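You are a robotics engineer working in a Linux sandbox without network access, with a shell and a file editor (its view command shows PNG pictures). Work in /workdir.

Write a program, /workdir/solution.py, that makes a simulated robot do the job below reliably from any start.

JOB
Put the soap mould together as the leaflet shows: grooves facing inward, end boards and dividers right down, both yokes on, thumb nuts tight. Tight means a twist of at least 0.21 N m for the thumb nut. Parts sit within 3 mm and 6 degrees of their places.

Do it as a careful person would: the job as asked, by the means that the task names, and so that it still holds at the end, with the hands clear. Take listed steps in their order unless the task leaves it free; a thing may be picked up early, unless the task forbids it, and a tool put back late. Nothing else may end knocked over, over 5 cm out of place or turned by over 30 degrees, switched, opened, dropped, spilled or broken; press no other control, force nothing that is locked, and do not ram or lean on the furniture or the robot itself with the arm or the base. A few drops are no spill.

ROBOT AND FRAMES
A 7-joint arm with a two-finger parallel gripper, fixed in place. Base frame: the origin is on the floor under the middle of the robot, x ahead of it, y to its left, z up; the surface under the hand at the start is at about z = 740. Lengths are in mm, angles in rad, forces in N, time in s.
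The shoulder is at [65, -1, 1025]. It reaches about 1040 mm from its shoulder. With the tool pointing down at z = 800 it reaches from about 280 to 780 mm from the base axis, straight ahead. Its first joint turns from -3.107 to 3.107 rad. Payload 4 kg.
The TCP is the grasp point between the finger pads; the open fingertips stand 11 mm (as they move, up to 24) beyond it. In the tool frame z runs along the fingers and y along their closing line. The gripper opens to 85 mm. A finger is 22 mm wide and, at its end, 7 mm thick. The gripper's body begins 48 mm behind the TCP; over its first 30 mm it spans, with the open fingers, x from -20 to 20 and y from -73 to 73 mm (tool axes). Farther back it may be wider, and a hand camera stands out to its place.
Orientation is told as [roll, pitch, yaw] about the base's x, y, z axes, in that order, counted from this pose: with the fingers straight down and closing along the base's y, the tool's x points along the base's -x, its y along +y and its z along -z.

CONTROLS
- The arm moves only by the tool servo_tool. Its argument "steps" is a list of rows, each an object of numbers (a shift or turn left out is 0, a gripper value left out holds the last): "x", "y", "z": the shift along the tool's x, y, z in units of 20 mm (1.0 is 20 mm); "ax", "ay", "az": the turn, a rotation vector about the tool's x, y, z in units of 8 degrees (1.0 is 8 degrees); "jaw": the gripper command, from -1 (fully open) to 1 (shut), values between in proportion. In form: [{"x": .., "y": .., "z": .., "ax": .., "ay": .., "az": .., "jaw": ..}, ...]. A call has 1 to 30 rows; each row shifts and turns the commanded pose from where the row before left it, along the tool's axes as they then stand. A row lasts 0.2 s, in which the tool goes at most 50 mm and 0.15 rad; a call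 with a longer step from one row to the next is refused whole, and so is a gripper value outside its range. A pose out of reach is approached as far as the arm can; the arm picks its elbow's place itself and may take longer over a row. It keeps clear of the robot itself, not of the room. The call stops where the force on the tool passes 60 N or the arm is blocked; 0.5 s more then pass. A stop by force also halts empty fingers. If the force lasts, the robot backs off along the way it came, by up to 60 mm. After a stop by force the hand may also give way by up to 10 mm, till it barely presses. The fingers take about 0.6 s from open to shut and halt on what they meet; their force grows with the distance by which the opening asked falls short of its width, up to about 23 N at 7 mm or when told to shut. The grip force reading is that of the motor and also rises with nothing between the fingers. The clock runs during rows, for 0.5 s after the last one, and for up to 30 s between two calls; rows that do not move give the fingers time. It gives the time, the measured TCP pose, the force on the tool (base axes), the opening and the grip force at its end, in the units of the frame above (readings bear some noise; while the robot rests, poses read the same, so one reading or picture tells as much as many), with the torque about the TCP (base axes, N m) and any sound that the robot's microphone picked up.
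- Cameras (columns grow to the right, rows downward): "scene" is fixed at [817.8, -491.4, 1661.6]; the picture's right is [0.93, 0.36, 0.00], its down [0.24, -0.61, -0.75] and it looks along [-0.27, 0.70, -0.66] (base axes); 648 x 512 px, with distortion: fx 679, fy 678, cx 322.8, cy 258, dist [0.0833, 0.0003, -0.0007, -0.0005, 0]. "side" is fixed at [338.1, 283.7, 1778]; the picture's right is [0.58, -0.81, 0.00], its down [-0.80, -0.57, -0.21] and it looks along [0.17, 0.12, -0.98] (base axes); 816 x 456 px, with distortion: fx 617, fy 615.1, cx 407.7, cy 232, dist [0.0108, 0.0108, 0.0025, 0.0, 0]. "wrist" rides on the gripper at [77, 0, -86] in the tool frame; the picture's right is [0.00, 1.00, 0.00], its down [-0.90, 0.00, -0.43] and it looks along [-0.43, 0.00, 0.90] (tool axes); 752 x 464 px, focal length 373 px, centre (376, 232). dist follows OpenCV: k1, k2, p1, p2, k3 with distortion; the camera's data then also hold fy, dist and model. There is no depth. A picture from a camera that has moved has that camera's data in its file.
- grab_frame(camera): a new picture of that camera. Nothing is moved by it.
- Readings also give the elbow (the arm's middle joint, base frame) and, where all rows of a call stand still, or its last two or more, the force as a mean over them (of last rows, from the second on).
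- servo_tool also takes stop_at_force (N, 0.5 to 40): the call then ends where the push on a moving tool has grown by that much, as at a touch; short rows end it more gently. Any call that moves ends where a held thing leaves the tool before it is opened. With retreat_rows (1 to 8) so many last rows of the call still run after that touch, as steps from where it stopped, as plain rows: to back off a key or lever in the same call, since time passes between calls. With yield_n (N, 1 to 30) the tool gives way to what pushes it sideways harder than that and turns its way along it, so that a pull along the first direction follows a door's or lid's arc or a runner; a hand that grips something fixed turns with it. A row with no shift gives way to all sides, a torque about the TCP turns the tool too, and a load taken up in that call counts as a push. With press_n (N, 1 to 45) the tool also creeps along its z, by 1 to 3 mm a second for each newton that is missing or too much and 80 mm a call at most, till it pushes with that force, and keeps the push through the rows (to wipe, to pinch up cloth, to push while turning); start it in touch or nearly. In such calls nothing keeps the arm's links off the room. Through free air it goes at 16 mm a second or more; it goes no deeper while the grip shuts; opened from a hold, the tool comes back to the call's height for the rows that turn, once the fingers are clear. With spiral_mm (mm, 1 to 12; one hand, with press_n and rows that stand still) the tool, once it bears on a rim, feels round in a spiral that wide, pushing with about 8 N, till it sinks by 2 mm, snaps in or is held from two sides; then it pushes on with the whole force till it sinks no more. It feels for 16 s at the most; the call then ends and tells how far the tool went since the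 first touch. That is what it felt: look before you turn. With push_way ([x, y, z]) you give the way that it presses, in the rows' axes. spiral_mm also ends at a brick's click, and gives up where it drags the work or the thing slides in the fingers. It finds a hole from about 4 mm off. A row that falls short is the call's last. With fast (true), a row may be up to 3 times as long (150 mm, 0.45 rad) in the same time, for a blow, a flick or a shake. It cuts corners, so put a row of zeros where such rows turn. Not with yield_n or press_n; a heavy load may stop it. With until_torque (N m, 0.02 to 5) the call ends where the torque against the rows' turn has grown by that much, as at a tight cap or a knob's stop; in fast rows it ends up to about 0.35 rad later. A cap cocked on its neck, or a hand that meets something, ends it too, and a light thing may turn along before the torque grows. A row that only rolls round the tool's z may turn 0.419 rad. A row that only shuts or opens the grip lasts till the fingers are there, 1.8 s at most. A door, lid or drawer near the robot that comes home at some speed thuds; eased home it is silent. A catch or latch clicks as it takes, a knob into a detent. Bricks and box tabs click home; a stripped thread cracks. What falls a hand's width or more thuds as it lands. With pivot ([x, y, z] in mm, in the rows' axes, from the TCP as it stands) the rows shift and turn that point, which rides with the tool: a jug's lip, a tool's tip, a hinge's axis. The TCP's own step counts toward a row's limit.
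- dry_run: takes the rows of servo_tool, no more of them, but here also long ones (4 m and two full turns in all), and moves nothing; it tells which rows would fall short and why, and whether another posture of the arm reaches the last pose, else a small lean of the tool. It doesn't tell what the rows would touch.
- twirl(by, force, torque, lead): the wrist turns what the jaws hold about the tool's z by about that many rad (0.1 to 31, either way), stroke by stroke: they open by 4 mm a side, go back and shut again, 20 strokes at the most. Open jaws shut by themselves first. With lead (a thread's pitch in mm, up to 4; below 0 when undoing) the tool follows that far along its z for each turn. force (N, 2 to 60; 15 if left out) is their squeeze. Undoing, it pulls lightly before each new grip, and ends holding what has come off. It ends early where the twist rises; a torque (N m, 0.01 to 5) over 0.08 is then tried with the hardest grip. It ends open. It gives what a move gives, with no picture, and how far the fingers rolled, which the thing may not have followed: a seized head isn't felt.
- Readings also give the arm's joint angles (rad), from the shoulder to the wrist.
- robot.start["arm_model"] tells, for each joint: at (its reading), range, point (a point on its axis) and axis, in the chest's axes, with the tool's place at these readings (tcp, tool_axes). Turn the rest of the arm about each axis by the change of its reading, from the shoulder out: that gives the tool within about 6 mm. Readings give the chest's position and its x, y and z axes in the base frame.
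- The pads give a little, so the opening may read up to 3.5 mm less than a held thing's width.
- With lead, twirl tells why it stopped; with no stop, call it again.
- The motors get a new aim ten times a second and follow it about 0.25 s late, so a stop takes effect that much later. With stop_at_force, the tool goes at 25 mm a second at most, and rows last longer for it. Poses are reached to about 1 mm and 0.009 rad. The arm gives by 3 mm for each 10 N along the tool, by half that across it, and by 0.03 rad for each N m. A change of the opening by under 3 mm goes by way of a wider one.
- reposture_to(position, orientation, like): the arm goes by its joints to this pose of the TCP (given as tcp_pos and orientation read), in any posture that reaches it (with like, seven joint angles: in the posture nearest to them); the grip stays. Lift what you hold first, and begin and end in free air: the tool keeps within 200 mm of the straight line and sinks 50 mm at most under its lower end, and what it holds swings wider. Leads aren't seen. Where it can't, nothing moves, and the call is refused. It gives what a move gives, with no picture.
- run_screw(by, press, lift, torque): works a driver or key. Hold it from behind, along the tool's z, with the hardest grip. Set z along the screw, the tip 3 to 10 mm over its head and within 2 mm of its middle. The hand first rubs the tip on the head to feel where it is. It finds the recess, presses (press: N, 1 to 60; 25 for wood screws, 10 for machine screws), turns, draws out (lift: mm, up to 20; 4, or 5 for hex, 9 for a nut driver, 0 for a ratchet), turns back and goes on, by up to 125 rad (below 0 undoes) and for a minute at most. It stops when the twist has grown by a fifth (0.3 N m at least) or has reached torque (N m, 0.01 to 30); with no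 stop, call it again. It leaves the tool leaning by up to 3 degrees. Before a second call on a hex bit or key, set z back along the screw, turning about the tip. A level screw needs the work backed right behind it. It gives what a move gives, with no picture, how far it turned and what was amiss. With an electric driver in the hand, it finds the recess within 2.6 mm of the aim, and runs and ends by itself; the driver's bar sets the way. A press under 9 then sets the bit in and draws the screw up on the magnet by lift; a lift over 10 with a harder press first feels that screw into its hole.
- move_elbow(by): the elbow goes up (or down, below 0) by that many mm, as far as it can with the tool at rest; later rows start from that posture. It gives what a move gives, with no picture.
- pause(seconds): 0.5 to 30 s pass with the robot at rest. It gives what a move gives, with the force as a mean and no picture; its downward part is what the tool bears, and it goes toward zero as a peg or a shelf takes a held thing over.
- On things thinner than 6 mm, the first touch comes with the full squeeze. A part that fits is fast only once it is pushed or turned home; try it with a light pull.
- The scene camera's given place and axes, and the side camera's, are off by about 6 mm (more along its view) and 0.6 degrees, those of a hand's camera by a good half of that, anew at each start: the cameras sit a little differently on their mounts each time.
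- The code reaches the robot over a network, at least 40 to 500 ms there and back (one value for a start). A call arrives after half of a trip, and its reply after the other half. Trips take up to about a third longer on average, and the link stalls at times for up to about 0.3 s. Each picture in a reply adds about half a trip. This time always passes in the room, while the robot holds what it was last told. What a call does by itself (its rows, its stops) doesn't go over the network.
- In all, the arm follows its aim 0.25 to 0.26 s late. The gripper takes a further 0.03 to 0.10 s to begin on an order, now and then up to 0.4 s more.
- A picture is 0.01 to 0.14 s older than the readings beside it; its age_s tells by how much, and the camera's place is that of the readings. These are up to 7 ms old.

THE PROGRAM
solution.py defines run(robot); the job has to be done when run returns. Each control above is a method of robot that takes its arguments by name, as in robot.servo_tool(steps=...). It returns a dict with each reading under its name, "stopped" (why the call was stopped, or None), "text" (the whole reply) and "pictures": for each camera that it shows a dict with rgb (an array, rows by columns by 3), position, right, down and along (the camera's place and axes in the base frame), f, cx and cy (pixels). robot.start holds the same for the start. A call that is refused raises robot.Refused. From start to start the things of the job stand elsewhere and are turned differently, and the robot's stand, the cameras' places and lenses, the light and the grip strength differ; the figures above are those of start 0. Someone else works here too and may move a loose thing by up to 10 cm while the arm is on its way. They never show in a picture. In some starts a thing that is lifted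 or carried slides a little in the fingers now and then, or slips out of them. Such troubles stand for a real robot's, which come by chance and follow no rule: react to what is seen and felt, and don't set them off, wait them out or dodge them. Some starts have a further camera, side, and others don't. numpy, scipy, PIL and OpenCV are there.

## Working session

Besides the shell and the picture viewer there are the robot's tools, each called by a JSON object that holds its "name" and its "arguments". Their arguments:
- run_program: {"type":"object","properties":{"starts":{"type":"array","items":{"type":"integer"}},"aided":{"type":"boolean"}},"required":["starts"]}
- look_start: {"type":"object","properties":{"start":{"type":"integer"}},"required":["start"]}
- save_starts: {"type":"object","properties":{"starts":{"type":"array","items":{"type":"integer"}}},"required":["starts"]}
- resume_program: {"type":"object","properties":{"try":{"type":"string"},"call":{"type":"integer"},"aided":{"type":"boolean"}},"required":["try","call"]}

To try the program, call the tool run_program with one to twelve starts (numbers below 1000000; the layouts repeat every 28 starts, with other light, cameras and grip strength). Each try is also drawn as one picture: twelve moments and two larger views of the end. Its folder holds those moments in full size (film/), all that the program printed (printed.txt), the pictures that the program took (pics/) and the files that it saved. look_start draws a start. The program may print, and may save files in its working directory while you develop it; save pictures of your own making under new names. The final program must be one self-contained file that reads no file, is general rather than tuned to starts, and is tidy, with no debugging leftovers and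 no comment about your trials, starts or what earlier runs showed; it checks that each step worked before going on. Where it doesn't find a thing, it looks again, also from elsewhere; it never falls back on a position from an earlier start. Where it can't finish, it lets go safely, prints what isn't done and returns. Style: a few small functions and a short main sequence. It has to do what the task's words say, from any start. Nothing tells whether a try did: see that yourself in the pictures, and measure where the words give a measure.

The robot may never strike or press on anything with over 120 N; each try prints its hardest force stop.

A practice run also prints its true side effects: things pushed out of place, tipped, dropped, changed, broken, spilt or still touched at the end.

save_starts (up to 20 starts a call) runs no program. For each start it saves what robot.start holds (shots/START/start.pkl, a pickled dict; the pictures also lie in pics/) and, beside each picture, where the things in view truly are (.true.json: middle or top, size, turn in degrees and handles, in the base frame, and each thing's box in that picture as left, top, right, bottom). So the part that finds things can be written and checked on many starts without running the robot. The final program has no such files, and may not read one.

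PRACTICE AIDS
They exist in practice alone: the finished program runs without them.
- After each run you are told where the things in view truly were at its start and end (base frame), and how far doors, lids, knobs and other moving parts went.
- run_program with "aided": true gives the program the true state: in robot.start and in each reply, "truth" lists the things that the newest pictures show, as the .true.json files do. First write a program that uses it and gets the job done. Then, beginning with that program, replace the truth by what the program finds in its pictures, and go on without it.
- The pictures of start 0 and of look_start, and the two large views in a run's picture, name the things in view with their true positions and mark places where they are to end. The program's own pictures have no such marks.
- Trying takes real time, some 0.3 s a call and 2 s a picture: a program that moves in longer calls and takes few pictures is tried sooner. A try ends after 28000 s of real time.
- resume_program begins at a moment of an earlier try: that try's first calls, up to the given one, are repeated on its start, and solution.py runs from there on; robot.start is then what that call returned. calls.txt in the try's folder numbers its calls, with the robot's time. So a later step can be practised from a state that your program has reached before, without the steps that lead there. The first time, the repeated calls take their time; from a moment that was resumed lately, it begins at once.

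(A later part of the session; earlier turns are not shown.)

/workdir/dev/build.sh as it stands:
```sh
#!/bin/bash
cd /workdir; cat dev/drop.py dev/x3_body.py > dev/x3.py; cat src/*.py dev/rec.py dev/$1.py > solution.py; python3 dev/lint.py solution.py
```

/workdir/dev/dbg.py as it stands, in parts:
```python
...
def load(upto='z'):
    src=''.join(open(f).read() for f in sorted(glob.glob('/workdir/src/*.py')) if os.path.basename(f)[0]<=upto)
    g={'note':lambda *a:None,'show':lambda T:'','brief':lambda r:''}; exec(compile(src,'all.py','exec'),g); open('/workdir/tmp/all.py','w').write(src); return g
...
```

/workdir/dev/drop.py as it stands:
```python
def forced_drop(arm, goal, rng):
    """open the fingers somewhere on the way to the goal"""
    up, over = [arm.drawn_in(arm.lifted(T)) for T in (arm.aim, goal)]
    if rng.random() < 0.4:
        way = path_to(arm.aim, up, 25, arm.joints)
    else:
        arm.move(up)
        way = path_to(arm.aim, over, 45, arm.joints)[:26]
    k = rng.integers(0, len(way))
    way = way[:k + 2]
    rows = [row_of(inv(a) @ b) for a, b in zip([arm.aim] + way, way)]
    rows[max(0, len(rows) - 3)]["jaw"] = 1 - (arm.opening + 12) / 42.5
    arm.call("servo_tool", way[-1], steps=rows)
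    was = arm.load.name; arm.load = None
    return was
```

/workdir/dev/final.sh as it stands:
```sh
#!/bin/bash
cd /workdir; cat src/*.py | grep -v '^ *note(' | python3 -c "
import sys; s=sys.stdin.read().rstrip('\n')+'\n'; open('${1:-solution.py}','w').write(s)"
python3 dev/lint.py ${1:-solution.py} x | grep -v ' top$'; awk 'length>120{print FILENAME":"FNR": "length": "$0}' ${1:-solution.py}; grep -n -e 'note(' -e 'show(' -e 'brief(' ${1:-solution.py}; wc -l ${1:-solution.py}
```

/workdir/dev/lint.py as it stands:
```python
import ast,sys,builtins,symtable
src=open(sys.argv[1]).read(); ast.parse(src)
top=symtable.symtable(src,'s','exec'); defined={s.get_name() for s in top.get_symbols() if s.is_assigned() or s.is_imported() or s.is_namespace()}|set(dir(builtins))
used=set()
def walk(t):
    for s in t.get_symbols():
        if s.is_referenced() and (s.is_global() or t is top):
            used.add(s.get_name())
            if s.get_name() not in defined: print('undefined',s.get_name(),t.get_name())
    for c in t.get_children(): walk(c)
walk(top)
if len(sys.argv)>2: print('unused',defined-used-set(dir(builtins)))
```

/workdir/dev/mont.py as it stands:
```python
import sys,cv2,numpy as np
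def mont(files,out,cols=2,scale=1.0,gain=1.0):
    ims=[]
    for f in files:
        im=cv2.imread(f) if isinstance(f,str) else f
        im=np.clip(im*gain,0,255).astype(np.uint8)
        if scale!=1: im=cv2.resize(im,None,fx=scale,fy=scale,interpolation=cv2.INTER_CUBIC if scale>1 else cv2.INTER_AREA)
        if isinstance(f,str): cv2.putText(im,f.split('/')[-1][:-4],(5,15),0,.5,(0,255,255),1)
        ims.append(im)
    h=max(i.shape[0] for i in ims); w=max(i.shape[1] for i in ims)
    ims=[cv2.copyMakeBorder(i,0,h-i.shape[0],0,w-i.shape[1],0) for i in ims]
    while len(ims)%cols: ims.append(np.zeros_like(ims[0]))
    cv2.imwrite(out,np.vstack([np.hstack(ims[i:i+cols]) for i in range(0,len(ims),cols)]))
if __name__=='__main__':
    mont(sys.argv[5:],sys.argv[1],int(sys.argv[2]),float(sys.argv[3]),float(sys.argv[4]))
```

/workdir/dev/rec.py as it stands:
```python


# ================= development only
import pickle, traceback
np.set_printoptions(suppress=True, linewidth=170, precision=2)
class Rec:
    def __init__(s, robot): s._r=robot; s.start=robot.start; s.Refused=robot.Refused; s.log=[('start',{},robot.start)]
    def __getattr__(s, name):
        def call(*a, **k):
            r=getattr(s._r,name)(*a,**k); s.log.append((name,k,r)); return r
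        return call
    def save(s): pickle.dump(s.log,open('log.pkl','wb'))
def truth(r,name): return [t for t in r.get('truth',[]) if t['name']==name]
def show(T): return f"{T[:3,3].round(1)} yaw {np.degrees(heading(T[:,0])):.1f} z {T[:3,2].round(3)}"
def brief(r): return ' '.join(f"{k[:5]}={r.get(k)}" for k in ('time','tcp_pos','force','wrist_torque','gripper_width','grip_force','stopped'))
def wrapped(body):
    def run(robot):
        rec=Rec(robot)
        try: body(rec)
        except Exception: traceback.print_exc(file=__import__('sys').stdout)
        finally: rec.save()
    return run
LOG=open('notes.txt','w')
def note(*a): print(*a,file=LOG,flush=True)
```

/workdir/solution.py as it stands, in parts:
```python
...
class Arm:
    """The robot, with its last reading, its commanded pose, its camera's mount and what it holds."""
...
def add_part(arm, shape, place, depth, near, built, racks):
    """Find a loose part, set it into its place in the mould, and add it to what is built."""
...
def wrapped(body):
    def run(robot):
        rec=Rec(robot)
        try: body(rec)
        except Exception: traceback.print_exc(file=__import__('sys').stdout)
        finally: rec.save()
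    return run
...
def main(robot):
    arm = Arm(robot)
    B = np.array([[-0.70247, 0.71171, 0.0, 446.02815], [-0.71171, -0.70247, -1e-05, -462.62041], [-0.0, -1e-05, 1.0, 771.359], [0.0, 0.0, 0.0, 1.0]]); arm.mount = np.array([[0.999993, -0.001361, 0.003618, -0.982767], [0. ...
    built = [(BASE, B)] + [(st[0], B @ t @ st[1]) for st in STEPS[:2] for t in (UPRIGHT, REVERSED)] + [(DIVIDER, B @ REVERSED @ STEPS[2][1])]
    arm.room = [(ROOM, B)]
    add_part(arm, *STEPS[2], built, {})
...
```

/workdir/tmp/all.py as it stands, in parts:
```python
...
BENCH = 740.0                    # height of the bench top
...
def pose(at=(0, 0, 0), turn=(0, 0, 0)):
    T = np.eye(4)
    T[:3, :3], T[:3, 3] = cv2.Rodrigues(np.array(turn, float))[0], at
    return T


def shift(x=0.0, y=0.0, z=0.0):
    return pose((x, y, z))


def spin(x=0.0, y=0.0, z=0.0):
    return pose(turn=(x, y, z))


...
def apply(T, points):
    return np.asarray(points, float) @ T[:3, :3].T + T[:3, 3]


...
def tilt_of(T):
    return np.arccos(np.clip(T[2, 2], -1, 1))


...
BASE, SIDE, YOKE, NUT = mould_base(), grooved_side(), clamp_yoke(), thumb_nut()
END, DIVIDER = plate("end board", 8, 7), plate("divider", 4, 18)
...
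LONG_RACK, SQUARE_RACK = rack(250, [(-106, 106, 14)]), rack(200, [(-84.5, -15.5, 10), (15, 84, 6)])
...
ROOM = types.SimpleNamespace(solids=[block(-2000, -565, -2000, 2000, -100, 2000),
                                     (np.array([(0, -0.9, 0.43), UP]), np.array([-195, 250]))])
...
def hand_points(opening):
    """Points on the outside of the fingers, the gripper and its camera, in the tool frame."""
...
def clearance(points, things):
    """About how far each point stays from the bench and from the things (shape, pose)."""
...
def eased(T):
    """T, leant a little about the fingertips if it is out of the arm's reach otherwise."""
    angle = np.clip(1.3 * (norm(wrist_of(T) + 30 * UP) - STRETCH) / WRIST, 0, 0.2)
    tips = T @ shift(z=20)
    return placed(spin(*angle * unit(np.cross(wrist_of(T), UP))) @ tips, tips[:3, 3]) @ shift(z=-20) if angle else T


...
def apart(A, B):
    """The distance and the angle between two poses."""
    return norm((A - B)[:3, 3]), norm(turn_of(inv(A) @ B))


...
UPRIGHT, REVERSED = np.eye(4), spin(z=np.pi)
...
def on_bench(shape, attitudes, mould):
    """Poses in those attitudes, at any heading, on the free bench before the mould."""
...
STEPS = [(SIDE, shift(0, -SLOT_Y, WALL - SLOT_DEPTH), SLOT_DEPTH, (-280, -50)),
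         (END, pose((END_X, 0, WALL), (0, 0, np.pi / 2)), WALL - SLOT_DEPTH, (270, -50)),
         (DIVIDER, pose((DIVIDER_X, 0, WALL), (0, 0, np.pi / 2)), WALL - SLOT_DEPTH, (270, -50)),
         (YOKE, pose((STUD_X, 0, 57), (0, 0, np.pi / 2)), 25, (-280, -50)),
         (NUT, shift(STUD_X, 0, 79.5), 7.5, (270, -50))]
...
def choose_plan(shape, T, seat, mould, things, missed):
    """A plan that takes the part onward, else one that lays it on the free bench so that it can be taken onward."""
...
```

```bash
cd /workdir; cat tmp/p4.py | head -50; cat > tmp/q4.py <<'E'
import sys; sys.path.insert(0,'dev')
from dbg import *
rng=np.random.default_rng(int(sys.argv[1]))
BS=[(411,-428),(375,-463),(340,-499),(446,-392),(482,-428),(446,-463),(517,-392)]
ATT={SIDE:[spin(x=np.pi/2),spin(x=-np.pi/2)],END:[spin(x=np.pi/2)],DIVIDER:[spin(x=np.pi/2)],YOKE:[np.eye(4),spin(x=np.pi),spin(x=np.pi/2)],NUT:[np.eye(4),spin(x=np.pi),spin(x=np.pi/2)]}
for bx,by in BS[int(sys.argv[1])%2::2]:
  for j,shape in enumerate(ATT):
    for a,att in enumerate(ATT[shape]):
      res=[]
      for dz,dp in ((-0.6,-0.7),(0.6,0.7)):
        B=pose((bx,by,770+dz),(0,0,np.radians(-135)))
        things=[(BASE,B),(ROOM,B),(LONG_RACK,B@shift(-300,14,-18)),(SQUARE_RACK,B@shift(264,14,-18))]
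        things+=[(st[0],B@t@st[1]) for st in STEPS[:j] for t in (UPRIGHT,REVERSED)]+[(shape,B@REVERSED@STEPS[j][1])]
        Ts=on_bench(shape,[att],B); T=Ts[rng.integers(len(Ts))]
        T=shift(z=BENCH+dp-apply(T,shape.points)[:,2].min())@T
        seat=B@STEPS[j][1]
        p=choose_plan(shape,T,seat,B,things,[])
        if not p: res.append('NONE'); continue
        k='seat' if apart(p.goal,seat)[0]<1 else 'tilt %.1f->%.1f'%(tilt_of(T),tilt_of(p.goal))
        res.append('%s c0 %.1f c1 %.1f'%(k,clearance(apply(eased(p.start@p.grasp),hand_points(p.width+p.play)),things).min(),clearance(apply(p.goal@p.grasp,hand_points(p.width+3)),things).min()))
      print(bx,by,shape.name,a,res,flush=True)
E
(OMP_NUM_THREADS=1 timeout 560 python3 tmp/q4.py 0 > tmp/q4a.txt &  OMP_NUM_THREADS=1 timeout 560 python3 tmp/q4.py 1 > tmp/q4b.txt; wait); cat tmp/q4a.txt tmp/q4b.txt | sort -k3,5 -s
```

```text
import sys; sys.path.insert(0,'dev')
from dbg import *
import json
def bases():
    out=[]
    for s in range(28):
        for f in glob.glob(f'shots/{s}/pics/*.true.json'):
            j=json.load(open(f)); j=j if isinstance(j,list) else j.get('things',j)
            b=[t for t in j if t['name']=='mould base']
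            if b:
                T=pose(list(b[0].get('centre',b[0].get('middle'))[:2])+[770],(0,0,np.radians(b[0].get('yaw',0))))
                if T[:2,1]@T[:2,3]<0: T=T@REVERSED
                out.append((s,T)); break
    return out
if __name__=='__main__':
    Bs=bases(); print([(s,round(norm(B[:2,3]-SHOULDER[:2]))) for s,B in Bs])
    rng=np.random.default_rng(int(sys.argv[1]))
    for k in range(int(sys.argv[2])):
        s,B=Bs[rng.integers(len(Bs))]; j=[0,1,0,2][k%4]; shape=[SIDE,END,DIVIDER][j]; seat=B@STEPS[j][1]
        things=[(BASE,B),(ROOM,B),(LONG_RACK,B@shift(-292,14,-18)),(SQUARE_RACK,B@shift(264,12,-18))]
        while True:
            x,y=rng.uniform(-350,350),rng.uniform(-220,60)
            T=B@pose((x,y,0),(0,0,rng.uniform(0,6.3)))@spin(x=rng.choice([-1,1])*np.pi/2)@shift(*-shape.middle)
            T=shift(z=BENCH+0.1-apply(T,shape.points)[:,2].min())@T
            if clearance(apply(T,shape.points),things).min()>0: break
            T=shift(z=12)@T
            c=clearance(apply(T,shape.points),things)
            if c.min()>0 and (c<0.5).mean()>0.35: break
        out=[]; t0=time.time()
        for step in range(5):
            try: p=choose_plan(shape,T,seat,B,things,[])
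            except Trouble: out.append('NONE'); break
            if apart(p.goal,seat)[0]<1: out.append('seat'); break
            T=p.goal
            if shape is SIDE and any(np.allclose(T,P) for P in propped(B)): T=B@shift(0,-72,25)@(UPRIGHT if T[:3,0]@B[:3,0]>0 else REVERSED); out.append('prop')
            else: out.append('up' if tilt_of(T)<0.1 else 'flat')
        print(s,round(norm(B[:2,3]-SHOULDER[:2])),shape.name,round(x),round(y),out,round(time.time()-t0),flush=True)
411 -428 clamp yoke 0 ['seat c0 4.2 c1 1.9', 'seat c0 5.6 c1 1.9']
340 -499 clamp yoke 0 ['seat c0 4.2 c1 1.9', 'seat c0 5.6 c1 1.9']
482 -428 clamp yoke 0 ['seat c0 4.2 c1 1.9', 'seat c0 5.6 c1 1.9']
517 -392 clamp yoke 0 ['seat c0 4.2 c1 1.9', 'seat c0 5.6 c1 1.9']
375 -463 clamp yoke 0 ['seat c0 4.2 c1 1.9', 'seat c0 5.6 c1 1.9']
446 -392 clamp yoke 0 ['seat c0 4.2 c1 1.9', 'seat c0 5.6 c1 1.9']
446 -463 clamp yoke 0 ['seat c0 4.2 c1 1.9', 'seat c0 5.6 c1 1.9']
411 -428 clamp yoke 1 ['tilt 3.1->1.2 c0 1.8 c1 4.6', 'tilt 3.1->3.1 c0 6.2 c1 4.7']
340 -499 clamp yoke 1 ['tilt 3.1->1.2 c0 1.8 c1 4.6', 'tilt 3.1->3.1 c0 6.2 c1 4.7']
482 -428 clamp yoke 1 ['tilt 3.1->3.1 c0 4.8 c1 4.7', 'tilt 3.1->3.1 c0 6.2 c1 4.7']
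517 -392 clamp yoke 1 ['tilt 3.1->3.1 c0 4.8 c1 4.7', 'tilt 3.1->3.1 c0 6.2 c1 4.7']
375 -463 clamp yoke 1 ['tilt 3.1->3.1 c0 4.8 c1 4.7', 'tilt 3.1->1.2 c0 2.4 c1 13.9']
446 -392 clamp yoke 1 ['tilt 3.1->1.2 c0 1.8 c1 4.6', 'tilt 3.1->1.2 c0 2.1 c1 3.3']
446 -463 clamp yoke 1 ['tilt 3.1->1.2 c0 1.8 c1 4.6', 'tilt 3.1->3.1 c0 6.2 c1 4.7']
411 -428 clamp yoke 2 ['tilt 1.6->0.6 c0 8.6 c1 3.5', 'tilt 1.6->0.6 c0 10.0 c1 3.5']
340 -499 clamp yoke 2 ['tilt 1.6->0.6 c0 8.6 c1 3.5', 'tilt 1.6->0.6 c0 10.0 c1 3.5']
482 -428 clamp yoke 2 ['tilt 1.6->0.6 c0 8.6 c1 3.5', 'tilt 1.6->0.6 c0 10.0 c1 3.5']
517 -392 clamp yoke 2 ['tilt 1.6->0.6 c0 8.6 c1 3.5', 'tilt 1.6->0.6 c0 10.0 c1 3.5']
375 -463 clamp yoke 2 ['tilt 1.6->0.6 c0 8.6 c1 3.5', 'tilt 1.6->0.6 c0 10.0 c1 3.5']
446 -392 clamp yoke 2 ['tilt 1.6->0.6 c0 8.6 c1 3.5', 'tilt 1.6->0.6 c0 10.0 c1 3.5']
446 -463 clamp yoke 2 ['tilt 1.6->0.6 c0 8.6 c1 3.5', 'tilt 1.6->0.6 c0 10.0 c1 3.5']
411 -428 divider 0 ['tilt 1.6->1.6 c0 3.5 c1 1.2', 'tilt 1.6->1.6 c0 4.9 c1 1.2']
340 -499 divider 0 ['tilt 1.6->1.6 c0 3.5 c1 1.2', 'tilt 1.6->1.6 c0 4.9 c1 1.2']
482 -428 divider 0 ['tilt 1.6->1.6 c0 3.5 c1 1.2', 'tilt 1.6->1.6 c0 4.9 c1 1.2']
517 -392 divider 0 ['tilt 1.6->1.6 c0 3.5 c1 1.2', 'tilt 1.6->0.0 c0 3.7 c1 12.9']
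375 -463 divider 0 ['tilt 1.6->0.0 c0 2.3 c1 12.9', 'tilt 1.6->1.6 c0 4.9 c1 1.2']
446 -392 divider 0 ['tilt 1.6->1.6 c0 3.5 c1 1.2', 'tilt 1.6->0.0 c0 3.7 c1 12.9']
446 -463 divider 0 ['tilt 1.6->0.0 c0 2.6 c1 10.3', 'tilt 1.6->1.6 c0 4.9 c1 1.2']
411 -428 end board 0 ['tilt 1.6->0.0 c0 3.8 c1 14.2', 'tilt 1.6->1.6 c0 6.1 c1 2.4']
340 -499 end board 0 ['tilt 1.6->0.0 c0 3.5 c1 12.9', 'tilt 1.6->1.6 c0 6.1 c1 2.4']
482 -428 end board 0 ['tilt 1.6->1.6 c0 4.7 c1 2.4', 'tilt 1.6->0.0 c0 4.9 c1 12.9']
517 -392 end board 0 ['tilt 1.6->0.0 c0 3.5 c1 12.9', 'tilt 1.6->1.6 c0 6.1 c1 2.4']
375 -463 end board 0 ['tilt 1.6->1.6 c0 4.7 c1 2.4', 'tilt 1.6->1.6 c0 5.1 c1 2.2']
446 -392 end board 0 ['tilt 1.6->0.0 c0 3.5 c1 12.9', 'tilt 1.6->0.0 c0 4.9 c1 12.9']
446 -463 end board 0 ['tilt 1.6->1.6 c0 4.7 c1 2.4', 'tilt 1.6->1.6 c0 6.1 c1 2.4']
411 -428 grooved side 0 ['tilt 1.6->0.8 c0 9.5 c1 1.0', 'tilt 1.6->0.8 c0 10.9 c1 1.0']
340 -499 grooved side 0 ['tilt 1.6->0.8 c0 9.7 c1 1.1', 'tilt 1.6->0.8 c0 10.9 c1 1.0']
482 -428 grooved side 0 ['tilt 1.6->0.8 c0 9.7 c1 1.1', 'tilt 1.6->0.8 c0 11.1 c1 1.1']
517 -392 grooved side 0 ['tilt 1.6->0.8 c0 9.7 c1 1.1', 'tilt 1.6->0.8 c0 11.1 c1 1.1']
375 -463 grooved side 0 ['tilt 1.6->0.8 c0 9.6 c1 1.1', 'tilt 1.6->0.8 c0 11.0 c1 1.1']
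446 -392 grooved side 0 ['tilt 1.6->0.8 c0 9.4 c1 1.0', 'tilt 1.6->0.8 c0 10.8 c1 1.0']
446 -463 grooved side 0 ['tilt 1.6->0.8 c0 9.7 c1 1.1', 'tilt 1.6->0.8 c0 10.9 c1 1.0']
411 -428 grooved side 1 ['tilt 1.6->0.8 c0 9.5 c1 1.0', 'tilt 1.6->0.8 c0 10.9 c1 1.0']
340 -499 grooved side 1 ['tilt 1.6->0.8 c0 9.7 c1 1.1', 'tilt 1.6->0.8 c0 10.9 c1 1.0']
482 -428 grooved side 1 ['tilt 1.6->0.8 c0 9.7 c1 1.1', 'tilt 1.6->0.8 c0 11.1 c1 1.1']
517 -392 grooved side 1 ['tilt 1.6->0.8 c0 9.5 c1 1.0', 'tilt 1.6->0.8 c0 11.1 c1 1.1']
375 -463 grooved side 1 ['tilt 1.6->0.8 c0 9.5 c1 1.0', 'tilt 1.6->0.8 c0 11.0 c1 1.1']
446 -392 grooved side 1 ['tilt 1.6->0.8 c0 9.0 c1 1.0', 'tilt 1.6->0.8 c0 10.4 c1 1.0']
446 -463 grooved side 1 ['tilt 1.6->0.8 c0 9.5 c1 1.0', 'tilt 1.6->0.8 c0 10.9 c1 1.0']
411 -428 thumb nut 0 ['seat c0 2.6 c1 9.8', 'seat c0 4.0 c1 9.8']
340 -499 thumb nut 0 ['seat c0 2.6 c1 9.8', 'seat c0 4.0 c1 9.8']
482 -428 thumb nut 0 ['seat c0 2.6 c1 9.8', 'seat c0 4.0 c1 9.8']
517 -392 thumb nut 0 ['seat c0 2.6 c1 9.8', 'seat c0 4.0 c1 9.8']
375 -463 thumb nut 0 ['seat c0 2.6 c1 9.8', 'seat c0 4.0 c1 9.8']
446 -392 thumb nut 0 ['seat c0 2.6 c1 9.8', 'seat c0 4.0 c1 9.8']
446 -463 thumb nut 0 ['seat c0 2.6 c1 9.8', 'seat c0 4.0 c1 9.8']
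411 -428 thumb nut 1 ['tilt 3.1->1.4 c0 1.8 c1 7.1', 'tilt 3.1->1.4 c0 3.0 c1 7.6']
340 -499 thumb nut 1 ['tilt 3.1->1.4 c0 1.6 c1 7.6', 'tilt 3.1->1.4 c0 3.0 c1 7.6']
482 -428 thumb nut 1 ['tilt 3.1->1.4 c0 1.6 c1 7.6', 'tilt 3.1->1.4 c0 3.0 c1 7.6']
517 -392 thumb nut 1 ['tilt 3.1->1.4 c0 1.8 c1 7.1', 'tilt 3.1->1.4 c0 3.0 c1 7.6']
375 -463 thumb nut 1 ['tilt 3.1->1.4 c0 1.6 c1 7.6', 'tilt 3.1->1.4 c0 3.0 c1 7.6']
446 -392 thumb nut 1 ['tilt 3.1->1.4 c0 1.8 c1 7.1', 'tilt 3.1->1.4 c0 3.0 c1 7.6']
446 -463 thumb nut 1 ['tilt 3.1->1.4 c0 1.8 c1 7.1', 'tilt 3.1->1.4 c0 3.0 c1 7.6']
411 -428 thumb nut 2 ['tilt 1.6->0.6 c0 2.2 c1 5.4', 'tilt 1.6->0.6 c0 1.6 c1 6.5']
340 -499 thumb nut 2 ['tilt 1.6->0.6 c0 2.2 c1 5.4', 'tilt 1.6->0.6 c0 2.6 c1 5.9']
482 -428 thumb nut 2 ['tilt 1.6->0.6 c0 2.1 c1 7.9', 'tilt 1.6->0.6 c0 2.6 c1 5.9']
517 -392 thumb nut 2 ['tilt 1.6->0.6 c0 2.2 c1 5.4', 'seat c0 0.9 c1 7.8']
375 -463 thumb nut 2 ['tilt 1.6->0.6 c0 2.2 c1 5.4', 'tilt 1.6->0.6 c0 1.6 c1 6.5']
446 -392 thumb nut 2 ['tilt 1.6->0.6 c0 2.2 c1 5.4', 'seat c0 0.9 c1 7.8']
446 -463 thumb nut 2 ['tilt 1.6->0.6 c0 2.2 c1 5.4', 'seat c0 0.9 c1 7.8']
```

```bash
cd /workdir; cat > tmp/q5.py <<'E'
import sys; sys.path.insert(0,'dev')
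from dbg import *
rng=np.random.default_rng(int(sys.argv[1]))
BS=[(411,-428),(375,-463),(340,-499),(446,-392),(482,-428),(446,-463),(517,-392)]
for bx,by in BS[int(sys.argv[1])%2::2]:
  for j,shape,att in ((1,END,spin(x=np.pi/2)),(2,DIVIDER,spin(x=np.pi/2)),(3,YOKE,spin(x=np.pi))):
      out=[]
      for dz,dp in ((-0.6,-1.0),(0.6,0.7)):
        B=pose((bx,by,770+dz),(0,0,np.radians(-135)))
        things=[(BASE,B),(ROOM,B),(LONG_RACK,B@shift(-300,14,-18)),(SQUARE_RACK,B@shift(264,14,-18))]
        things+=[(st[0],B@t@st[1]) for st in STEPS[:j] for t in (UPRIGHT,REVERSED)]+[(shape,B@REVERSED@STEPS[j][1])]
        Ts=on_bench(shape,[att],B); T=Ts[rng.integers(len(Ts))]; res=[]
        for k in range(5):
            T=T@pose(rng.normal(0,1.5,3),rng.normal(0,.015,3))
            T=shift(z=BENCH+dp-apply(T,shape.points)[:,2].min())@T
            p=choose_plan(shape,T,B@STEPS[j][1],B,things,[])
            if not p: res.append('NONE'); break
            res.append(round(float(tilt_of(p.goal)),1))
            if tilt_of(p.goal)<tilt_of(T)-0.5: break
            T=p.goal
        out.append(res)
      print(bx,by,shape.name,out,flush=True)
E
(OMP_NUM_THREADS=1 timeout 560 python3 tmp/q5.py 0 > tmp/q4a.txt &  OMP_NUM_THREADS=1 timeout 560 python3 tmp/q5.py 1 > tmp/q4b.txt; wait); cat tmp/q4a.txt tmp/q4b.txt | sort -k3,3 -s
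```

```text
411 -428 clamp yoke [[3.1, 1.2], [3.1, 1.2]]
340 -499 clamp yoke [[3.1, 1.2], [1.2]]
482 -428 clamp yoke [[1.2], [1.3]]
517 -392 clamp yoke [[1.2], [3.1, 1.2]]
375 -463 clamp yoke [[3.1, 1.2], [1.2]]
446 -392 clamp yoke [[1.2], [3.1, 3.1, 3.1, 1.2]]
446 -463 clamp yoke [[3.1, 1.2], [1.2]]
411 -428 divider [[1.6, 1.6, 0.0], [1.6, 0.0]]
340 -499 divider [[1.6, 0.0], [0.0]]
482 -428 divider [[1.6, 0.0], [0.0]]
517 -392 divider [[0.0], [0.0]]
375 -463 divider [[0.0], [0.0]]
446 -392 divider [[1.6, 0.0], [1.6, 0.0]]
446 -463 divider [[1.6, 0.0], [0.0]]
411 -428 end board [[0.0], [0.0]]
340 -499 end board [[0.0], [0.0]]
482 -428 end board [[0.0], [1.6, 0.0]]
517 -392 end board [[0.0], [0.0]]
375 -463 end board [[1.6, 0.0], [1.6, 0.0]]
446 -392 end board [[0.0], [0.0]]
446 -463 end board [[1.6, 0.0], [0.0]]
```

```bash
cd /workdir; bash dev/final.sh; cp -r src tmp/src_v10; diff solution.py runs/044_start215/solution.py
```

```text
unused {'run'}
1292 solution.py
1003,1004c1003,1004
<     foot = mould @ shift(0, -65 - 30 / np.tan(PROP), BENCH + 1 - mould[2, 3])    # with room for the lower finger
<     return [foot @ spin(x=PROP - np.pi / 2) @ shift(0, -6, WALL) @ turn for turn in (UPRIGHT, REVERSED)]
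---
>     foot = mould @ shift(0, -65 - 30 / np.tan(PROP), -30) @ spin(x=PROP - np.pi / 2) @ shift(0, -6, WALL)
>     return [foot, foot @ REVERSED]
1251c1251
<     for attempt in range(16):
---
>     for attempt in range(12):
```

{"name": "run_program", "arguments": {"starts": [215,216,217,218]}}

```text
start 215: the program ran to its end; ended at 1242 s after 406 calls; force stops 0; side effects: none; picture: runs/046_start215/film.png
truly, at the start (base frame, mm): grooved side middle [638.0, -236.0, 771.0], turned -137.0 degrees; end board middle [269.0, -590.0, 771.0], turned -135.0 degrees; divider middle [199.0, -661.0, 771.0], turned -135.0 degrees; clamp yoke middle [569.0, -127.0, 755.0], turned -14.0 degrees; grooved side middle [675.0, -276.0, 771.0], turned 43.0 degrees; end board middle [308.0, -629.0, 771.0], turned -135.0 degrees; divider middle [238.0, -700.0, 771.0], turned -135.0 degrees; clamp yoke middle [457.0, -212.0, 748.0], turned 53.0 degrees; thumb nut middle [159.0, -491.0, 747.0], turned 4.0 degrees; thumb nut middle [83.0, -593.0, 747.0], turned 116.0 degrees; sides board middle [638.0, -237.0, 746.0], turned -137.0 degrees; mould base middle [411.0, -428.0, 791.0], turned -135.0 degrees
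truly, at the end (base frame, mm): grooved side middle [386.0, -402.0, 789.0], turned -135.0 degrees; end board middle [456.0, -382.0, 797.0], turned -45.0 degrees; divider middle [396.0, -443.0, 797.0], turned -45.0 degrees; clamp yoke middle [348.0, -491.0, 818.0], turned -45.0 degrees; grooved side middle [437.0, -453.0, 789.0], turned 45.0 degrees; end board middle [366.0, -473.0, 797.0], turned -45.0 degrees; divider middle [426.0, -413.0, 797.0], turned 135.0 degrees; clamp yoke middle [474.0, -365.0, 818.0], turned -45.0 degrees; thumb nut middle [347.0, -492.0, 834.0], turned 0.0 degrees; thumb nut middle [475.0, -364.0, 834.0], turned 100.0 degrees; mould base middle [411.0, -428.0, 791.0], turned -135.0 degrees; dividers board middle [230.0, -622.0, 746.0], turned -136.0 degrees; mould leaflet middle [675.0, -609.0, 873.0], turned -132.0 degrees; sides board middle [637.0, -236.0, 746.0], turned -137.0 degrees
Trying again: the divider slipped out of the fingers
The mould is together and both thumb nuts are tight.

start 216: the program ran to its end; ended at 1153 s after 381 calls; force stops 0; side effects: none; picture: runs/046_start216/film.png
truly, at the start (base frame, mm): grooved side middle [637.0, -225.0, 771.0], turned -132.0 degrees; end board middle [269.0, -590.0, 771.0], turned -135.0 degrees; divider middle [199.0, -661.0, 771.0], turned -135.0 degrees; clamp yoke middle [588.0, -131.0, 755.0], turned 121.0 degrees; grooved side middle [678.0, -261.0, 771.0], turned 48.0 degrees; end board middle [308.0, -629.0, 771.0], turned -135.0 degrees; divider middle [238.0, -700.0, 771.0], turned -135.0 degrees; clamp yoke middle [496.0, -241.0, 755.0], turned 140.0 degrees; thumb nut middle [150.0, -503.0, 747.0], turned -38.0 degrees; thumb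 nut middle [160.0, -632.0, 759.0], turned 49.0 degrees; mould base middle [411.0, -428.0, 791.0], turned -135.0 degrees; dividers board middle [234.0, -626.0, 746.0], turned -135.0 degrees; sides board middle [637.0, -225.0, 746.0], turned -132.0 degrees
truly, at the end (base frame, mm): grooved side middle [386.0, -402.0, 789.0], turned -135.0 degrees; end board middle [456.0, -383.0, 797.0], turned -45.0 degrees; divider middle [396.0, -443.0, 797.0], turned -45.0 degrees; clamp yoke middle [346.0, -491.0, 818.0], turned 135.0 degrees; grooved side middle [436.0, -453.0, 789.0], turned 45.0 degrees; end board middle [366.0, -473.0, 797.0], turned -45.0 degrees; divider middle [426.0, -413.0, 797.0], turned 135.0 degrees; clamp yoke middle [475.0, -364.0, 818.0], turned 135.0 degrees; thumb nut middle [474.0, -364.0, 834.0], turned -12.0 degrees; thumb nut middle [346.0, -491.0, 834.0], turned 62.0 degrees; mould base middle [410.0, -428.0, 791.0], turned -135.0 degrees; dividers board middle [233.0, -624.0, 746.0], turned -135.0 degrees; mould leaflet middle [608.0, -668.0, 873.0], turned -138.0 degrees; sides board middle [637.0, -224.0, 746.0], turned -132.0 degrees
Trying again: the divider slipped out of the fingers
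The mould is together and both thumb nuts are tight.

start 217: the program ran to its end; ended at 1408 s after 475 calls; force stops 0; side effects: none; picture: runs/046_start217/film.png
truly, at the start (base frame, mm): grooved side middle [670.0, -186.0, 771.0], turned -132.0 degrees; end board middle [305.0, -555.0, 771.0], turned -135.0 degrees; divider middle [234.0, -626.0, 771.0], turned -135.0 degrees; clamp yoke middle [644.0, -93.0, 756.0], turned 179.0 degrees; grooved side middle [711.0, -223.0, 771.0], turned 48.0 degrees; end board middle [344.0, -594.0, 771.0], turned -135.0 degrees; divider middle [273.0, -665.0, 771.0], turned -135.0 degrees; clamp yoke middle [554.0, -157.0, 755.0], turned 93.0 degrees; thumb nut middle [217.0, -484.0, 750.0], turned 100.0 degrees; thumb nut middle [119.0, -548.0, 747.0], turned -58.0 degrees; mould base middle [446.0, -392.0, 791.0], turned -135.0 degrees; dividers board middle [269.0, -590.0, 746.0], turned -135.0 degrees
truly, at the end (base frame, mm): grooved side middle [420.0, -367.0, 789.0], turned -135.0 degrees; end board middle [491.0, -347.0, 797.0], turned -44.0 degrees; divider middle [432.0, -408.0, 797.0], turned -45.0 degrees; clamp yoke middle [383.0, -456.0, 818.0], turned 135.0 degrees; grooved side middle [472.0, -418.0, 789.0], turned 45.0 degrees; end board middle [402.0, -438.0, 797.0], turned -44.0 degrees; divider middle [461.0, -377.0, 797.0], turned -45.0 degrees; clamp yoke middle [510.0, -328.0, 818.0], turned 136.0 degrees; thumb nut middle [383.0, -456.0, 834.0], turned 96.0 degrees; thumb nut middle [510.0, -329.0, 834.0], turned -47.0 degrees; mould base middle [446.0, -392.0, 791.0], turned -135.0 degrees; dividers board middle [266.0, -587.0, 746.0], turned -135.0 degrees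; mould leaflet middle [669.0, -615.0, 873.0], turned -135.0 degrees; sides board middle [670.0, -187.0, 746.0], turned -132.0 degrees
truly, parts that move: shipping carton back wall turns from 90 (shut) to 0 (open) degrees: 178 at the start, 178 to 178 on the way, 178 at the end; shipping carton back bottom flap turns from 90 (shut) to 0 (open) degrees: 0 at the start, 0 to 0 on the way, 0 at the end; shipping carton back top flap turns from 90 (shut) to 0 (open) degrees: 0 at the start, 0 to 0 on the way, 0 at the end; shipping carton right wall turns from 90 (shut) to 0 (open) degrees: 2 at the start, 2 to 2 on the way, 2 at the end
Trying again: the divider slipped out of the fingers
The mould is together and both thumb nuts are tight.

start 218: the program ran to its end; ended at 1061 s after 353 calls; force stops 0; side effects: none; picture: runs/046_start218/film.png
truly, at the start (base frame, mm): grooved side middle [652.0, -202.0, 771.0], turned -130.0 degrees; end board middle [269.0, -590.0, 771.0], turned -135.0 degrees; divider middle [199.0, -661.0, 771.0], turned -135.0 degrees; clamp yoke middle [618.0, -130.0, 756.0], turned -47.0 degrees; grooved side middle [694.0, -238.0, 771.0], turned 50.0 degrees; end board middle [308.0, -629.0, 771.0], turned -135.0 degrees; divider middle [238.0, -700.0, 771.0], turned -135.0 degrees; clamp yoke middle [476.0, -161.0, 748.0], turned 53.0 degrees; thumb nut middle [220.0, -501.0, 759.0], turned -154.0 degrees; thumb nut middle [103.0, -578.0, 747.0], turned 133.0 degrees; mould base middle [411.0, -428.0, 791.0], turned -135.0 degrees; sides board middle [652.0, -202.0, 746.0], turned -130.0 degrees; mould leaflet middle [645.0, -642.0, 873.0], turned -139.0 degrees
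truly, at the end (base frame, mm): grooved side middle [385.0, -401.0, 789.0], turned -135.0 degrees; end board middle [456.0, -382.0, 797.0], turned -45.0 degrees; divider middle [426.0, -413.0, 797.0], turned -45.0 degrees; clamp yoke middle [474.0, -364.0, 818.0], turned -45.0 degrees; grooved side middle [436.0, -453.0, 789.0], turned 45.0 degrees; end board middle [365.0, -472.0, 797.0], turned -45.0 degrees; divider middle [396.0, -443.0, 797.0], turned -45.0 degrees; clamp yoke middle [347.0, -491.0, 818.0], turned -45.0 degrees; thumb nut middle [474.0, -364.0, 834.0], turned -150.0 degrees; thumb nut middle [347.0, -491.0, 834.0], turned 62.0 degrees; mould base middle [410.0, -427.0, 791.0], turned -135.0 degrees; dividers board middle [234.0, -625.0, 746.0], turned -135.0 degrees; mould leaflet middle [645.0, -642.0, 873.0], turned -139.0 degrees
The mould is together and both thumb nuts are tight.
```

```bash
cd /workdir; cp solution.py tmp/final_v2.py; python3 - <<'E'
import pickle
B,M,out=pickle.load(open('tmp/q1.pkl','rb'))
open('dev/x11.py','w').write(f'''def main(robot):
    arm = Arm(robot)
    B = np.array({B.tolist()}); arm.mount = np.array({M.tolist()})
    built = [(BASE, B), (SIDE, B @ REVERSED @ STEPS[0][1])]
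    arm.room = [(ROOM, B)]
    global find
    _find = find
    find = lambda arm, shape, built, racks, near, last: _find(arm, shape, built, racks, near, np.array({out[2].tolist()}) if last is None else last)
    add_part(arm, *STEPS[0], built, {{}})
    print("side in")
run = wrapped(main)
''')
E
bash dev/build.sh x11 | grep -v ' top$'
```

```text
(no output)
```

{"name": "resume_program", "arguments": {"try": "044_start215", "call": 124}}

```text
start 215: the program ran to its end; ended at 734 s after 175 calls; force stops 0; side effects: none; picture: runs/047_start215/film.png
truly, at the start (base frame, mm): grooved side middle [638.0, -236.0, 771.0], turned -137.0 degrees; end board middle [269.0, -590.0, 771.0], turned -135.0 degrees; divider middle [199.0, -661.0, 771.0], turned -135.0 degrees; clamp yoke middle [569.0, -127.0, 755.0], turned -14.0 degrees; grooved side middle [675.0, -276.0, 771.0], turned 43.0 degrees; end board middle [308.0, -629.0, 771.0], turned -135.0 degrees; divider middle [238.0, -700.0, 771.0], turned -135.0 degrees; clamp yoke middle [457.0, -212.0, 748.0], turned 53.0 degrees; thumb nut middle [159.0, -491.0, 747.0], turned 4.0 degrees; thumb nut middle [83.0, -593.0, 747.0], turned 116.0 degrees; sides board middle [638.0, -237.0, 746.0], turned -137.0 degrees; mould base middle [411.0, -428.0, 791.0], turned -135.0 degrees
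truly, at the end (base frame, mm): grooved side middle [386.0, -402.0, 790.0], turned -135.0 degrees; end board middle [269.0, -590.0, 771.0], turned -135.0 degrees; divider middle [199.0, -661.0, 771.0], turned -135.0 degrees; clamp yoke middle [569.0, -127.0, 755.0], turned -14.0 degrees; grooved side middle [436.0, -454.0, 790.0], turned 45.0 degrees; end board middle [308.0, -629.0, 771.0], turned -135.0 degrees; divider middle [238.0, -700.0, 771.0], turned -135.0 degrees; clamp yoke middle [457.0, -212.0, 748.0], turned 53.0 degrees; thumb nut middle [159.0, -491.0, 747.0], turned 4.0 degrees; thumb nut middle [83.0, -593.0, 747.0], turned 116.0 degrees; mould base middle [411.0, -428.0, 791.0], turned -135.0 degrees; dividers board middle [234.0, -626.0, 746.0], turned -135.0 degrees; sides board middle [637.0, -237.0, 746.0], turned -137.0 degrees; mould leaflet middle [675.0, -609.0, 873.0], turned -132.0 degrees
Trying again: the grooved side slipped out of the fingers
side in
```

```bash
cd /workdir; bash dev/final.sh; cmp solution.py tmp/final_v2.py && echo same; cut -c1-200 runs/047_start215/notes.txt
```

```text
unused {'run'}
1292 solution.py
same
strays grooved side 8 [('[ 289.7 -291.8  745.5] yaw -158.4 z [-0.37  0.93  0.01]', 0.87), ('[ 289.7 -291.8  745.5] yaw -158.4 z [-0.37  0.93  0.01]', 0.87), ('[ 289.7 -291.8  745.5] yaw -158.4 z [-0.3
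  plan [ -3.92  24.39 -27.5 ] [ 0.39 -0.92  0.  ] 55.0 [ -0.  -61.5  12.3] yaw 180.0 z [0.   0.74 0.67] 8
  hover [ 289.  -292.1  745.2] yaw -158.4 z [-0.37  0.93  0.  ] 0.842085290654453
  gripped False time=343.1 tcp_p=[301.9, -315.8, 768.9] force=[-0.5, -0.3, 0.1] wrist=[0.03, 0.0, 0.01] gripp=54.6 grip_=34.4 stopp=None
  hold [-0.12  0.58  0.17] [ 0.34  0.02 -0.03] 0.88
  lowered (0, 0) True [-0.39 -1.04  0.26] [-1.7, 0.3, -0.3]
  seated [-1.13  0.36  2.24] [ 5.07 -0.14 -0.72] 0.12
  seated [3.42 0.53 9.89] [3.03 0.33 0.16] 0.31
base again [-0.1  -0.09 -0.  ] [0.   0.   0.01] 0.87
strays grooved side 62 [('[ 357.6 -375.3  794.6] yaw 44.9 z [ 0.01 -0.01  1.  ]', 0.81), ('[ 357.7 -375.3  795. ] yaw 45.0 z [ 0.01 -0.01  1.  ]', 0.78), ('[ 357.5 -375.2  794.2] yaw 44.8 z [-0.01  0.
  plan [-0.    0.    1.65] [ 0. -0. -1.] 12.0 [  0. -36.  47.] yaw -0.0 z [-0. -0.  1.] 62
  hover [ 357.4 -375.1  794.5] yaw 45.0 z [ 0.   -0.01  1.  ] 0.7540190988349715
  gripped False time=482.6 tcp_p=[356.6, -374.8, 795.8] force=[0.3, -0.5, 0.5] wrist=[-0.02, -0.03, -0.04] gripp=12.0 grip_=33.8 stopp=None
TROUBLE the grooved side slipped out of the fingers 77 time=497.6 tcp_p=[384.9, -399.5, 987.3] force=[0.8, 0.1, 0.1] wrist=[0.03, 0.01, -0.02] gripp=84.7 grip_=0.0 stopp=None
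  seated [-0.7   0.82  4.03] [ 2.59 -1.58 -0.17] 0.13
  seated [3.07 0.59 8.64] [ 1.86 -0.23  0.04] 0.29
base again [-0.19 -0.19  0.  ] [-0.    0.    0.06] 0.82
strays grooved side 99 [('[ 366.8 -377.1  775.4] yaw -135.2 z [ 0.58 -0.58  0.57]', 0.8), ('[ 381.7 -408.9  777.2] yaw 44.9 z [ 0.03 -0.03 -1.  ]', 0.27), ('[ 379.6 -409.   771.6] yaw -134.1 z [-0.09 
  plan [  6.28 -24.39 -27.5 ] [-0.56  0.83  0.  ] 55.0 [  0.  -61.5  12.3] yaw 0.0 z [-0.    0.74  0.67] 99
  hover [ 367.7 -377.1  775.9] yaw -135.1 z [ 0.58 -0.58  0.57] 0.8624294647561612
  gripped False time=579.4 tcp_p=[337.5, -356.3, 780.2] force=[0.2, 0.6, 0.5] wrist=[-0.01, 0.01, -0.06] gripp=54.6 grip_=33.6 stopp=None
  hold [0.02 0.42 0.16] [ 0.28 -0.   -0.01] 0.92
  lowered (0, 0) True [ 0.06  1.22 -0.84] [-0.2, -0.4, 0.4]
  seated [1.8  0.42 9.23] [2.31 3.46 0.45] 0.12
  seated [2.78 0.61 9.88] [2.83 0.19 0.15] 0.31
base again [-0.02  0.01 -0.  ] [ 0.    0.   -0.01] 0.86
strays grooved side 152 [('[ 357.7 -375.6  793.9] yaw -135.2 z [ 0.01 -0.02  1.  ]', 0.69), ('[ 353.5 -370.8  787.5] yaw 44.9 z [-0.7   0.71  0.04]', 0.51), ('[ 383.2 -350.   824.1] yaw 44.9 z [ 0.01 
  plan [-0.    0.    1.65] [ 0. -0. -1.] 12.0 [ -0. -36.  47.] yaw -0.0 z [-0. -0.  1.] 152
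  hover [ 357.5 -375.7  793.9] yaw -135.2 z [ 0.01 -0.01  1.  ] 0.7743114579875826
  gripped False time=702.4 tcp_p=[357.5, -377.0, 794.9] force=[0.5, -0.6, 0.2] wrist=[0.05, -0.01, 0.01] gripp=12.0 grip_=33.3 stopp=None
  hold [0.12 0.13 0.75] [-0.01  0.01 -0.11] 0.84
  lowered (0, 0) True [ 0.23  0.63 -0.33] [-0.5, -0.2, 0.3]
  seated [ 0.27  0.1  -0.73] [-0.43  0.34 -0.15] 0.78
```

{"name": "run_program", "arguments": {"starts": [219,220,221,222]}}

```text
start 219: the program ran to its end; ended at 1224 s after 398 calls; force stops 0; side effects: none; picture: runs/048_start219/film.png
truly, at the start (base frame, mm): grooved side middle [591.0, -269.0, 771.0], turned -135.0 degrees; end board middle [234.0, -626.0, 771.0], turned -135.0 degrees; divider middle [163.0, -697.0, 771.0], turned -135.0 degrees; clamp yoke middle [630.0, -139.0, 755.0], turned 18.0 degrees; grooved side middle [630.0, -308.0, 771.0], turned 45.0 degrees; end board middle [273.0, -665.0, 771.0], turned -135.0 degrees; divider middle [202.0, -735.0, 771.0], turned -135.0 degrees; clamp yoke middle [460.0, -228.0, 751.0], turned -138.0 degrees; thumb nut middle [184.0, -475.0, 747.0], turned 45.0 degrees; thumb nut middle [77.0, -658.0, 759.0], turned -12.0 degrees; mould base middle [375.0, -463.0, 791.0], turned -135.0 degrees; dividers board middle [199.0, -661.0, 746.0], turned -135.0 degrees
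truly, at the end (base frame, mm): grooved side middle [349.0, -437.0, 789.0], turned -135.0 degrees; end board middle [420.0, -417.0, 797.0], turned -45.0 degrees; divider middle [360.0, -478.0, 797.0], turned -45.0 degrees; clamp yoke middle [312.0, -527.0, 818.0], turned -45.0 degrees; grooved side middle [400.0, -488.0, 789.0], turned 45.0 degrees; end board middle [330.0, -508.0, 797.0], turned -45.0 degrees; divider middle [390.0, -447.0, 797.0], turned -45.0 degrees; clamp yoke middle [439.0, -398.0, 818.0], turned 135.0 degrees; thumb nut middle [311.0, -526.0, 834.0], turned 49.0 degrees; thumb nut middle [438.0, -399.0, 834.0], turned -9.0 degrees; mould base middle [375.0, -462.0, 791.0], turned -135.0 degrees; dividers board middle [197.0, -660.0, 746.0], turned -135.0 degrees; mould leaflet middle [627.0, -651.0, 873.0], turned -136.0 degrees; sides board middle [591.0, -269.0, 746.0], turned -135.0 degrees
The mould is together and both thumb nuts are tight.

start 220: the program ran to its end; ended at 1241 s after 401 calls; force stops 0; side effects: none; picture: runs/048_start220/film.png
truly, at the start (base frame, mm): grooved side middle [733.0, -198.0, 771.0], turned -135.0 degrees; end board middle [375.0, -555.0, 771.0], turned -135.0 degrees; divider middle [305.0, -626.0, 771.0], turned -135.0 degrees; clamp yoke middle [721.0, -38.0, 751.0], turned -161.0 degrees; grooved side middle [771.0, -237.0, 771.0], turned 45.0 degrees; end board middle [414.0, -594.0, 771.0], turned -135.0 degrees; divider middle [344.0, -665.0, 771.0], turned -135.0 degrees; clamp yoke middle [584.0, -140.0, 748.0], turned -95.0 degrees; thumb nut middle [347.0, -474.0, 759.0], turned 52.0 degrees; thumb nut middle [191.0, -542.0, 747.0], turned 134.0 degrees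; sides board middle [733.0, -198.0, 746.0], turned -135.0 degrees; mould base middle [517.0, -392.0, 791.0], turned -135.0 degrees
truly, at the end (base frame, mm): grooved side middle [492.0, -366.0, 789.0], turned -135.0 degrees; end board middle [563.0, -347.0, 797.0], turned -45.0 degrees; divider middle [502.0, -407.0, 797.0], turned -45.0 degrees; clamp yoke middle [454.0, -455.0, 818.0], turned 135.0 degrees; grooved side middle [542.0, -417.0, 789.0], turned 45.0 degrees; end board middle [472.0, -438.0, 797.0], turned -45.0 degrees; divider middle [533.0, -377.0, 797.0], turned -45.0 degrees; clamp yoke middle [581.0, -328.0, 818.0], turned -45.0 degrees; thumb nut middle [453.0, -456.0, 834.0], turned 45.0 degrees; thumb nut middle [581.0, -329.0, 834.0], turned 94.0 degrees; mould base middle [517.0, -392.0, 791.0], turned -135.0 degrees; dividers board middle [340.0, -590.0, 746.0], turned -135.0 degrees; mould leaflet middle [765.0, -582.0, 873.0], turned -131.0 degrees; sides board middle [732.0, -198.0, 746.0], turned -135.0 degrees
The mould is together and both thumb nuts are tight.

start 221: the program ran to its end; ended at 1072 s after 367 calls; force stops 0; side effects: none; picture: runs/048_start221/film.png
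truly, at the start (base frame, mm): grooved side middle [639.0, -228.0, 771.0], turned -129.0 degrees; end board middle [269.0, -584.0, 771.0], turned -137.0 degrees; divider middle [196.0, -652.0, 771.0], turned -137.0 degrees; clamp yoke middle [645.0, -99.0, 756.0], turned -48.0 degrees; grooved side middle [682.0, -262.0, 771.0], turned 51.0 degrees; end board middle [307.0, -624.0, 771.0], turned -137.0 degrees; divider middle [234.0, -692.0, 771.0], turned -137.0 degrees; clamp yoke middle [433.0, -211.0, 748.0], turned -148.0 degrees; thumb nut middle [175.0, -522.0, 753.0], turned 51.0 degrees; thumb nut middle [115.0, -602.0, 759.0], turned -152.0 degrees; dividers board middle [233.0, -618.0, 746.0], turned -137.0 degrees; mould base middle [411.0, -428.0, 791.0], turned -135.0 degrees
truly, at the end (base frame, mm): grooved side middle [385.0, -402.0, 789.0], turned -135.0 degrees; end board middle [456.0, -382.0, 797.0], turned -45.0 degrees; divider middle [396.0, -442.0, 797.0], turned -45.0 degrees; clamp yoke middle [348.0, -491.0, 818.0], turned -45.0 degrees; grooved side middle [436.0, -452.0, 789.0], turned 45.0 degrees; end board middle [365.0, -472.0, 797.0], turned -45.0 degrees; divider middle [426.0, -412.0, 797.0], turned -45.0 degrees; clamp yoke middle [474.0, -363.0, 818.0], turned 135.0 degrees; thumb nut middle [347.0, -491.0, 834.0], turned 80.0 degrees; thumb nut middle [474.0, -364.0, 834.0], turned -114.0 degrees; mould base middle [410.0, -427.0, 791.0], turned -135.0 degrees; dividers board middle [232.0, -617.0, 746.0], turned -137.0 degrees; mould leaflet middle [608.0, -669.0, 873.0], turned -130.0 degrees; sides board middle [639.0, -227.0, 746.0], turned -129.0 degrees
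The mould is together and both thumb nuts are tight.

start 222: the program ran to its end; ended at 1125 s after 375 calls; force stops 0; side effects: none; picture: runs/048_start222/film.png
truly, at the start (base frame, mm): grooved side middle [607.0, -256.0, 771.0], turned -130.0 degrees; end board middle [234.0, -626.0, 771.0], turned -135.0 degrees; divider middle [163.0, -697.0, 771.0], turned -135.0 degrees; clamp yoke middle [615.0, -68.0, 748.0], turned 7.0 degrees; grooved side middle [649.0, -291.0, 771.0], turned 50.0 degrees; end board middle [273.0, -665.0, 771.0], turned -135.0 degrees; divider middle [202.0, -735.0, 771.0], turned -135.0 degrees; clamp yoke middle [486.0, -260.0, 755.0], turned 176.0 degrees; thumb nut middle [122.0, -554.0, 747.0], turned 107.0 degrees; thumb nut middle [91.0, -631.0, 759.0], turned 144.0 degrees; sides board middle [607.0, -256.0, 746.0], turned -130.0 degrees; mould base middle [375.0, -463.0, 791.0], turned -135.0 degrees
truly, at the end (base frame, mm): grooved side middle [350.0, -436.0, 789.0], turned -135.0 degrees; end board middle [420.0, -417.0, 797.0], turned -45.0 degrees; divider middle [360.0, -478.0, 797.0], turned -45.0 degrees; clamp yoke middle [311.0, -526.0, 818.0], turned -46.0 degrees; grooved side middle [400.0, -488.0, 789.0], turned 45.0 degrees; end board middle [329.0, -507.0, 797.0], turned -45.0 degrees; divider middle [390.0, -447.0, 797.0], turned -45.0 degrees; clamp yoke middle [439.0, -399.0, 818.0], turned 135.0 degrees; thumb nut middle [311.0, -526.0, 834.0], turned 78.0 degrees; thumb nut middle [439.0, -399.0, 834.0], turned 100.0 degrees; mould base middle [375.0, -463.0, 791.0], turned -135.0 degrees; dividers board middle [198.0, -660.0, 746.0], turned -136.0 degrees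; mould leaflet middle [586.0, -690.0, 873.0], turned -140.0 degrees; sides board middle [607.0, -256.0, 746.0], turned -130.0 degrees
The mould is together and both thumb nuts are tight.
```

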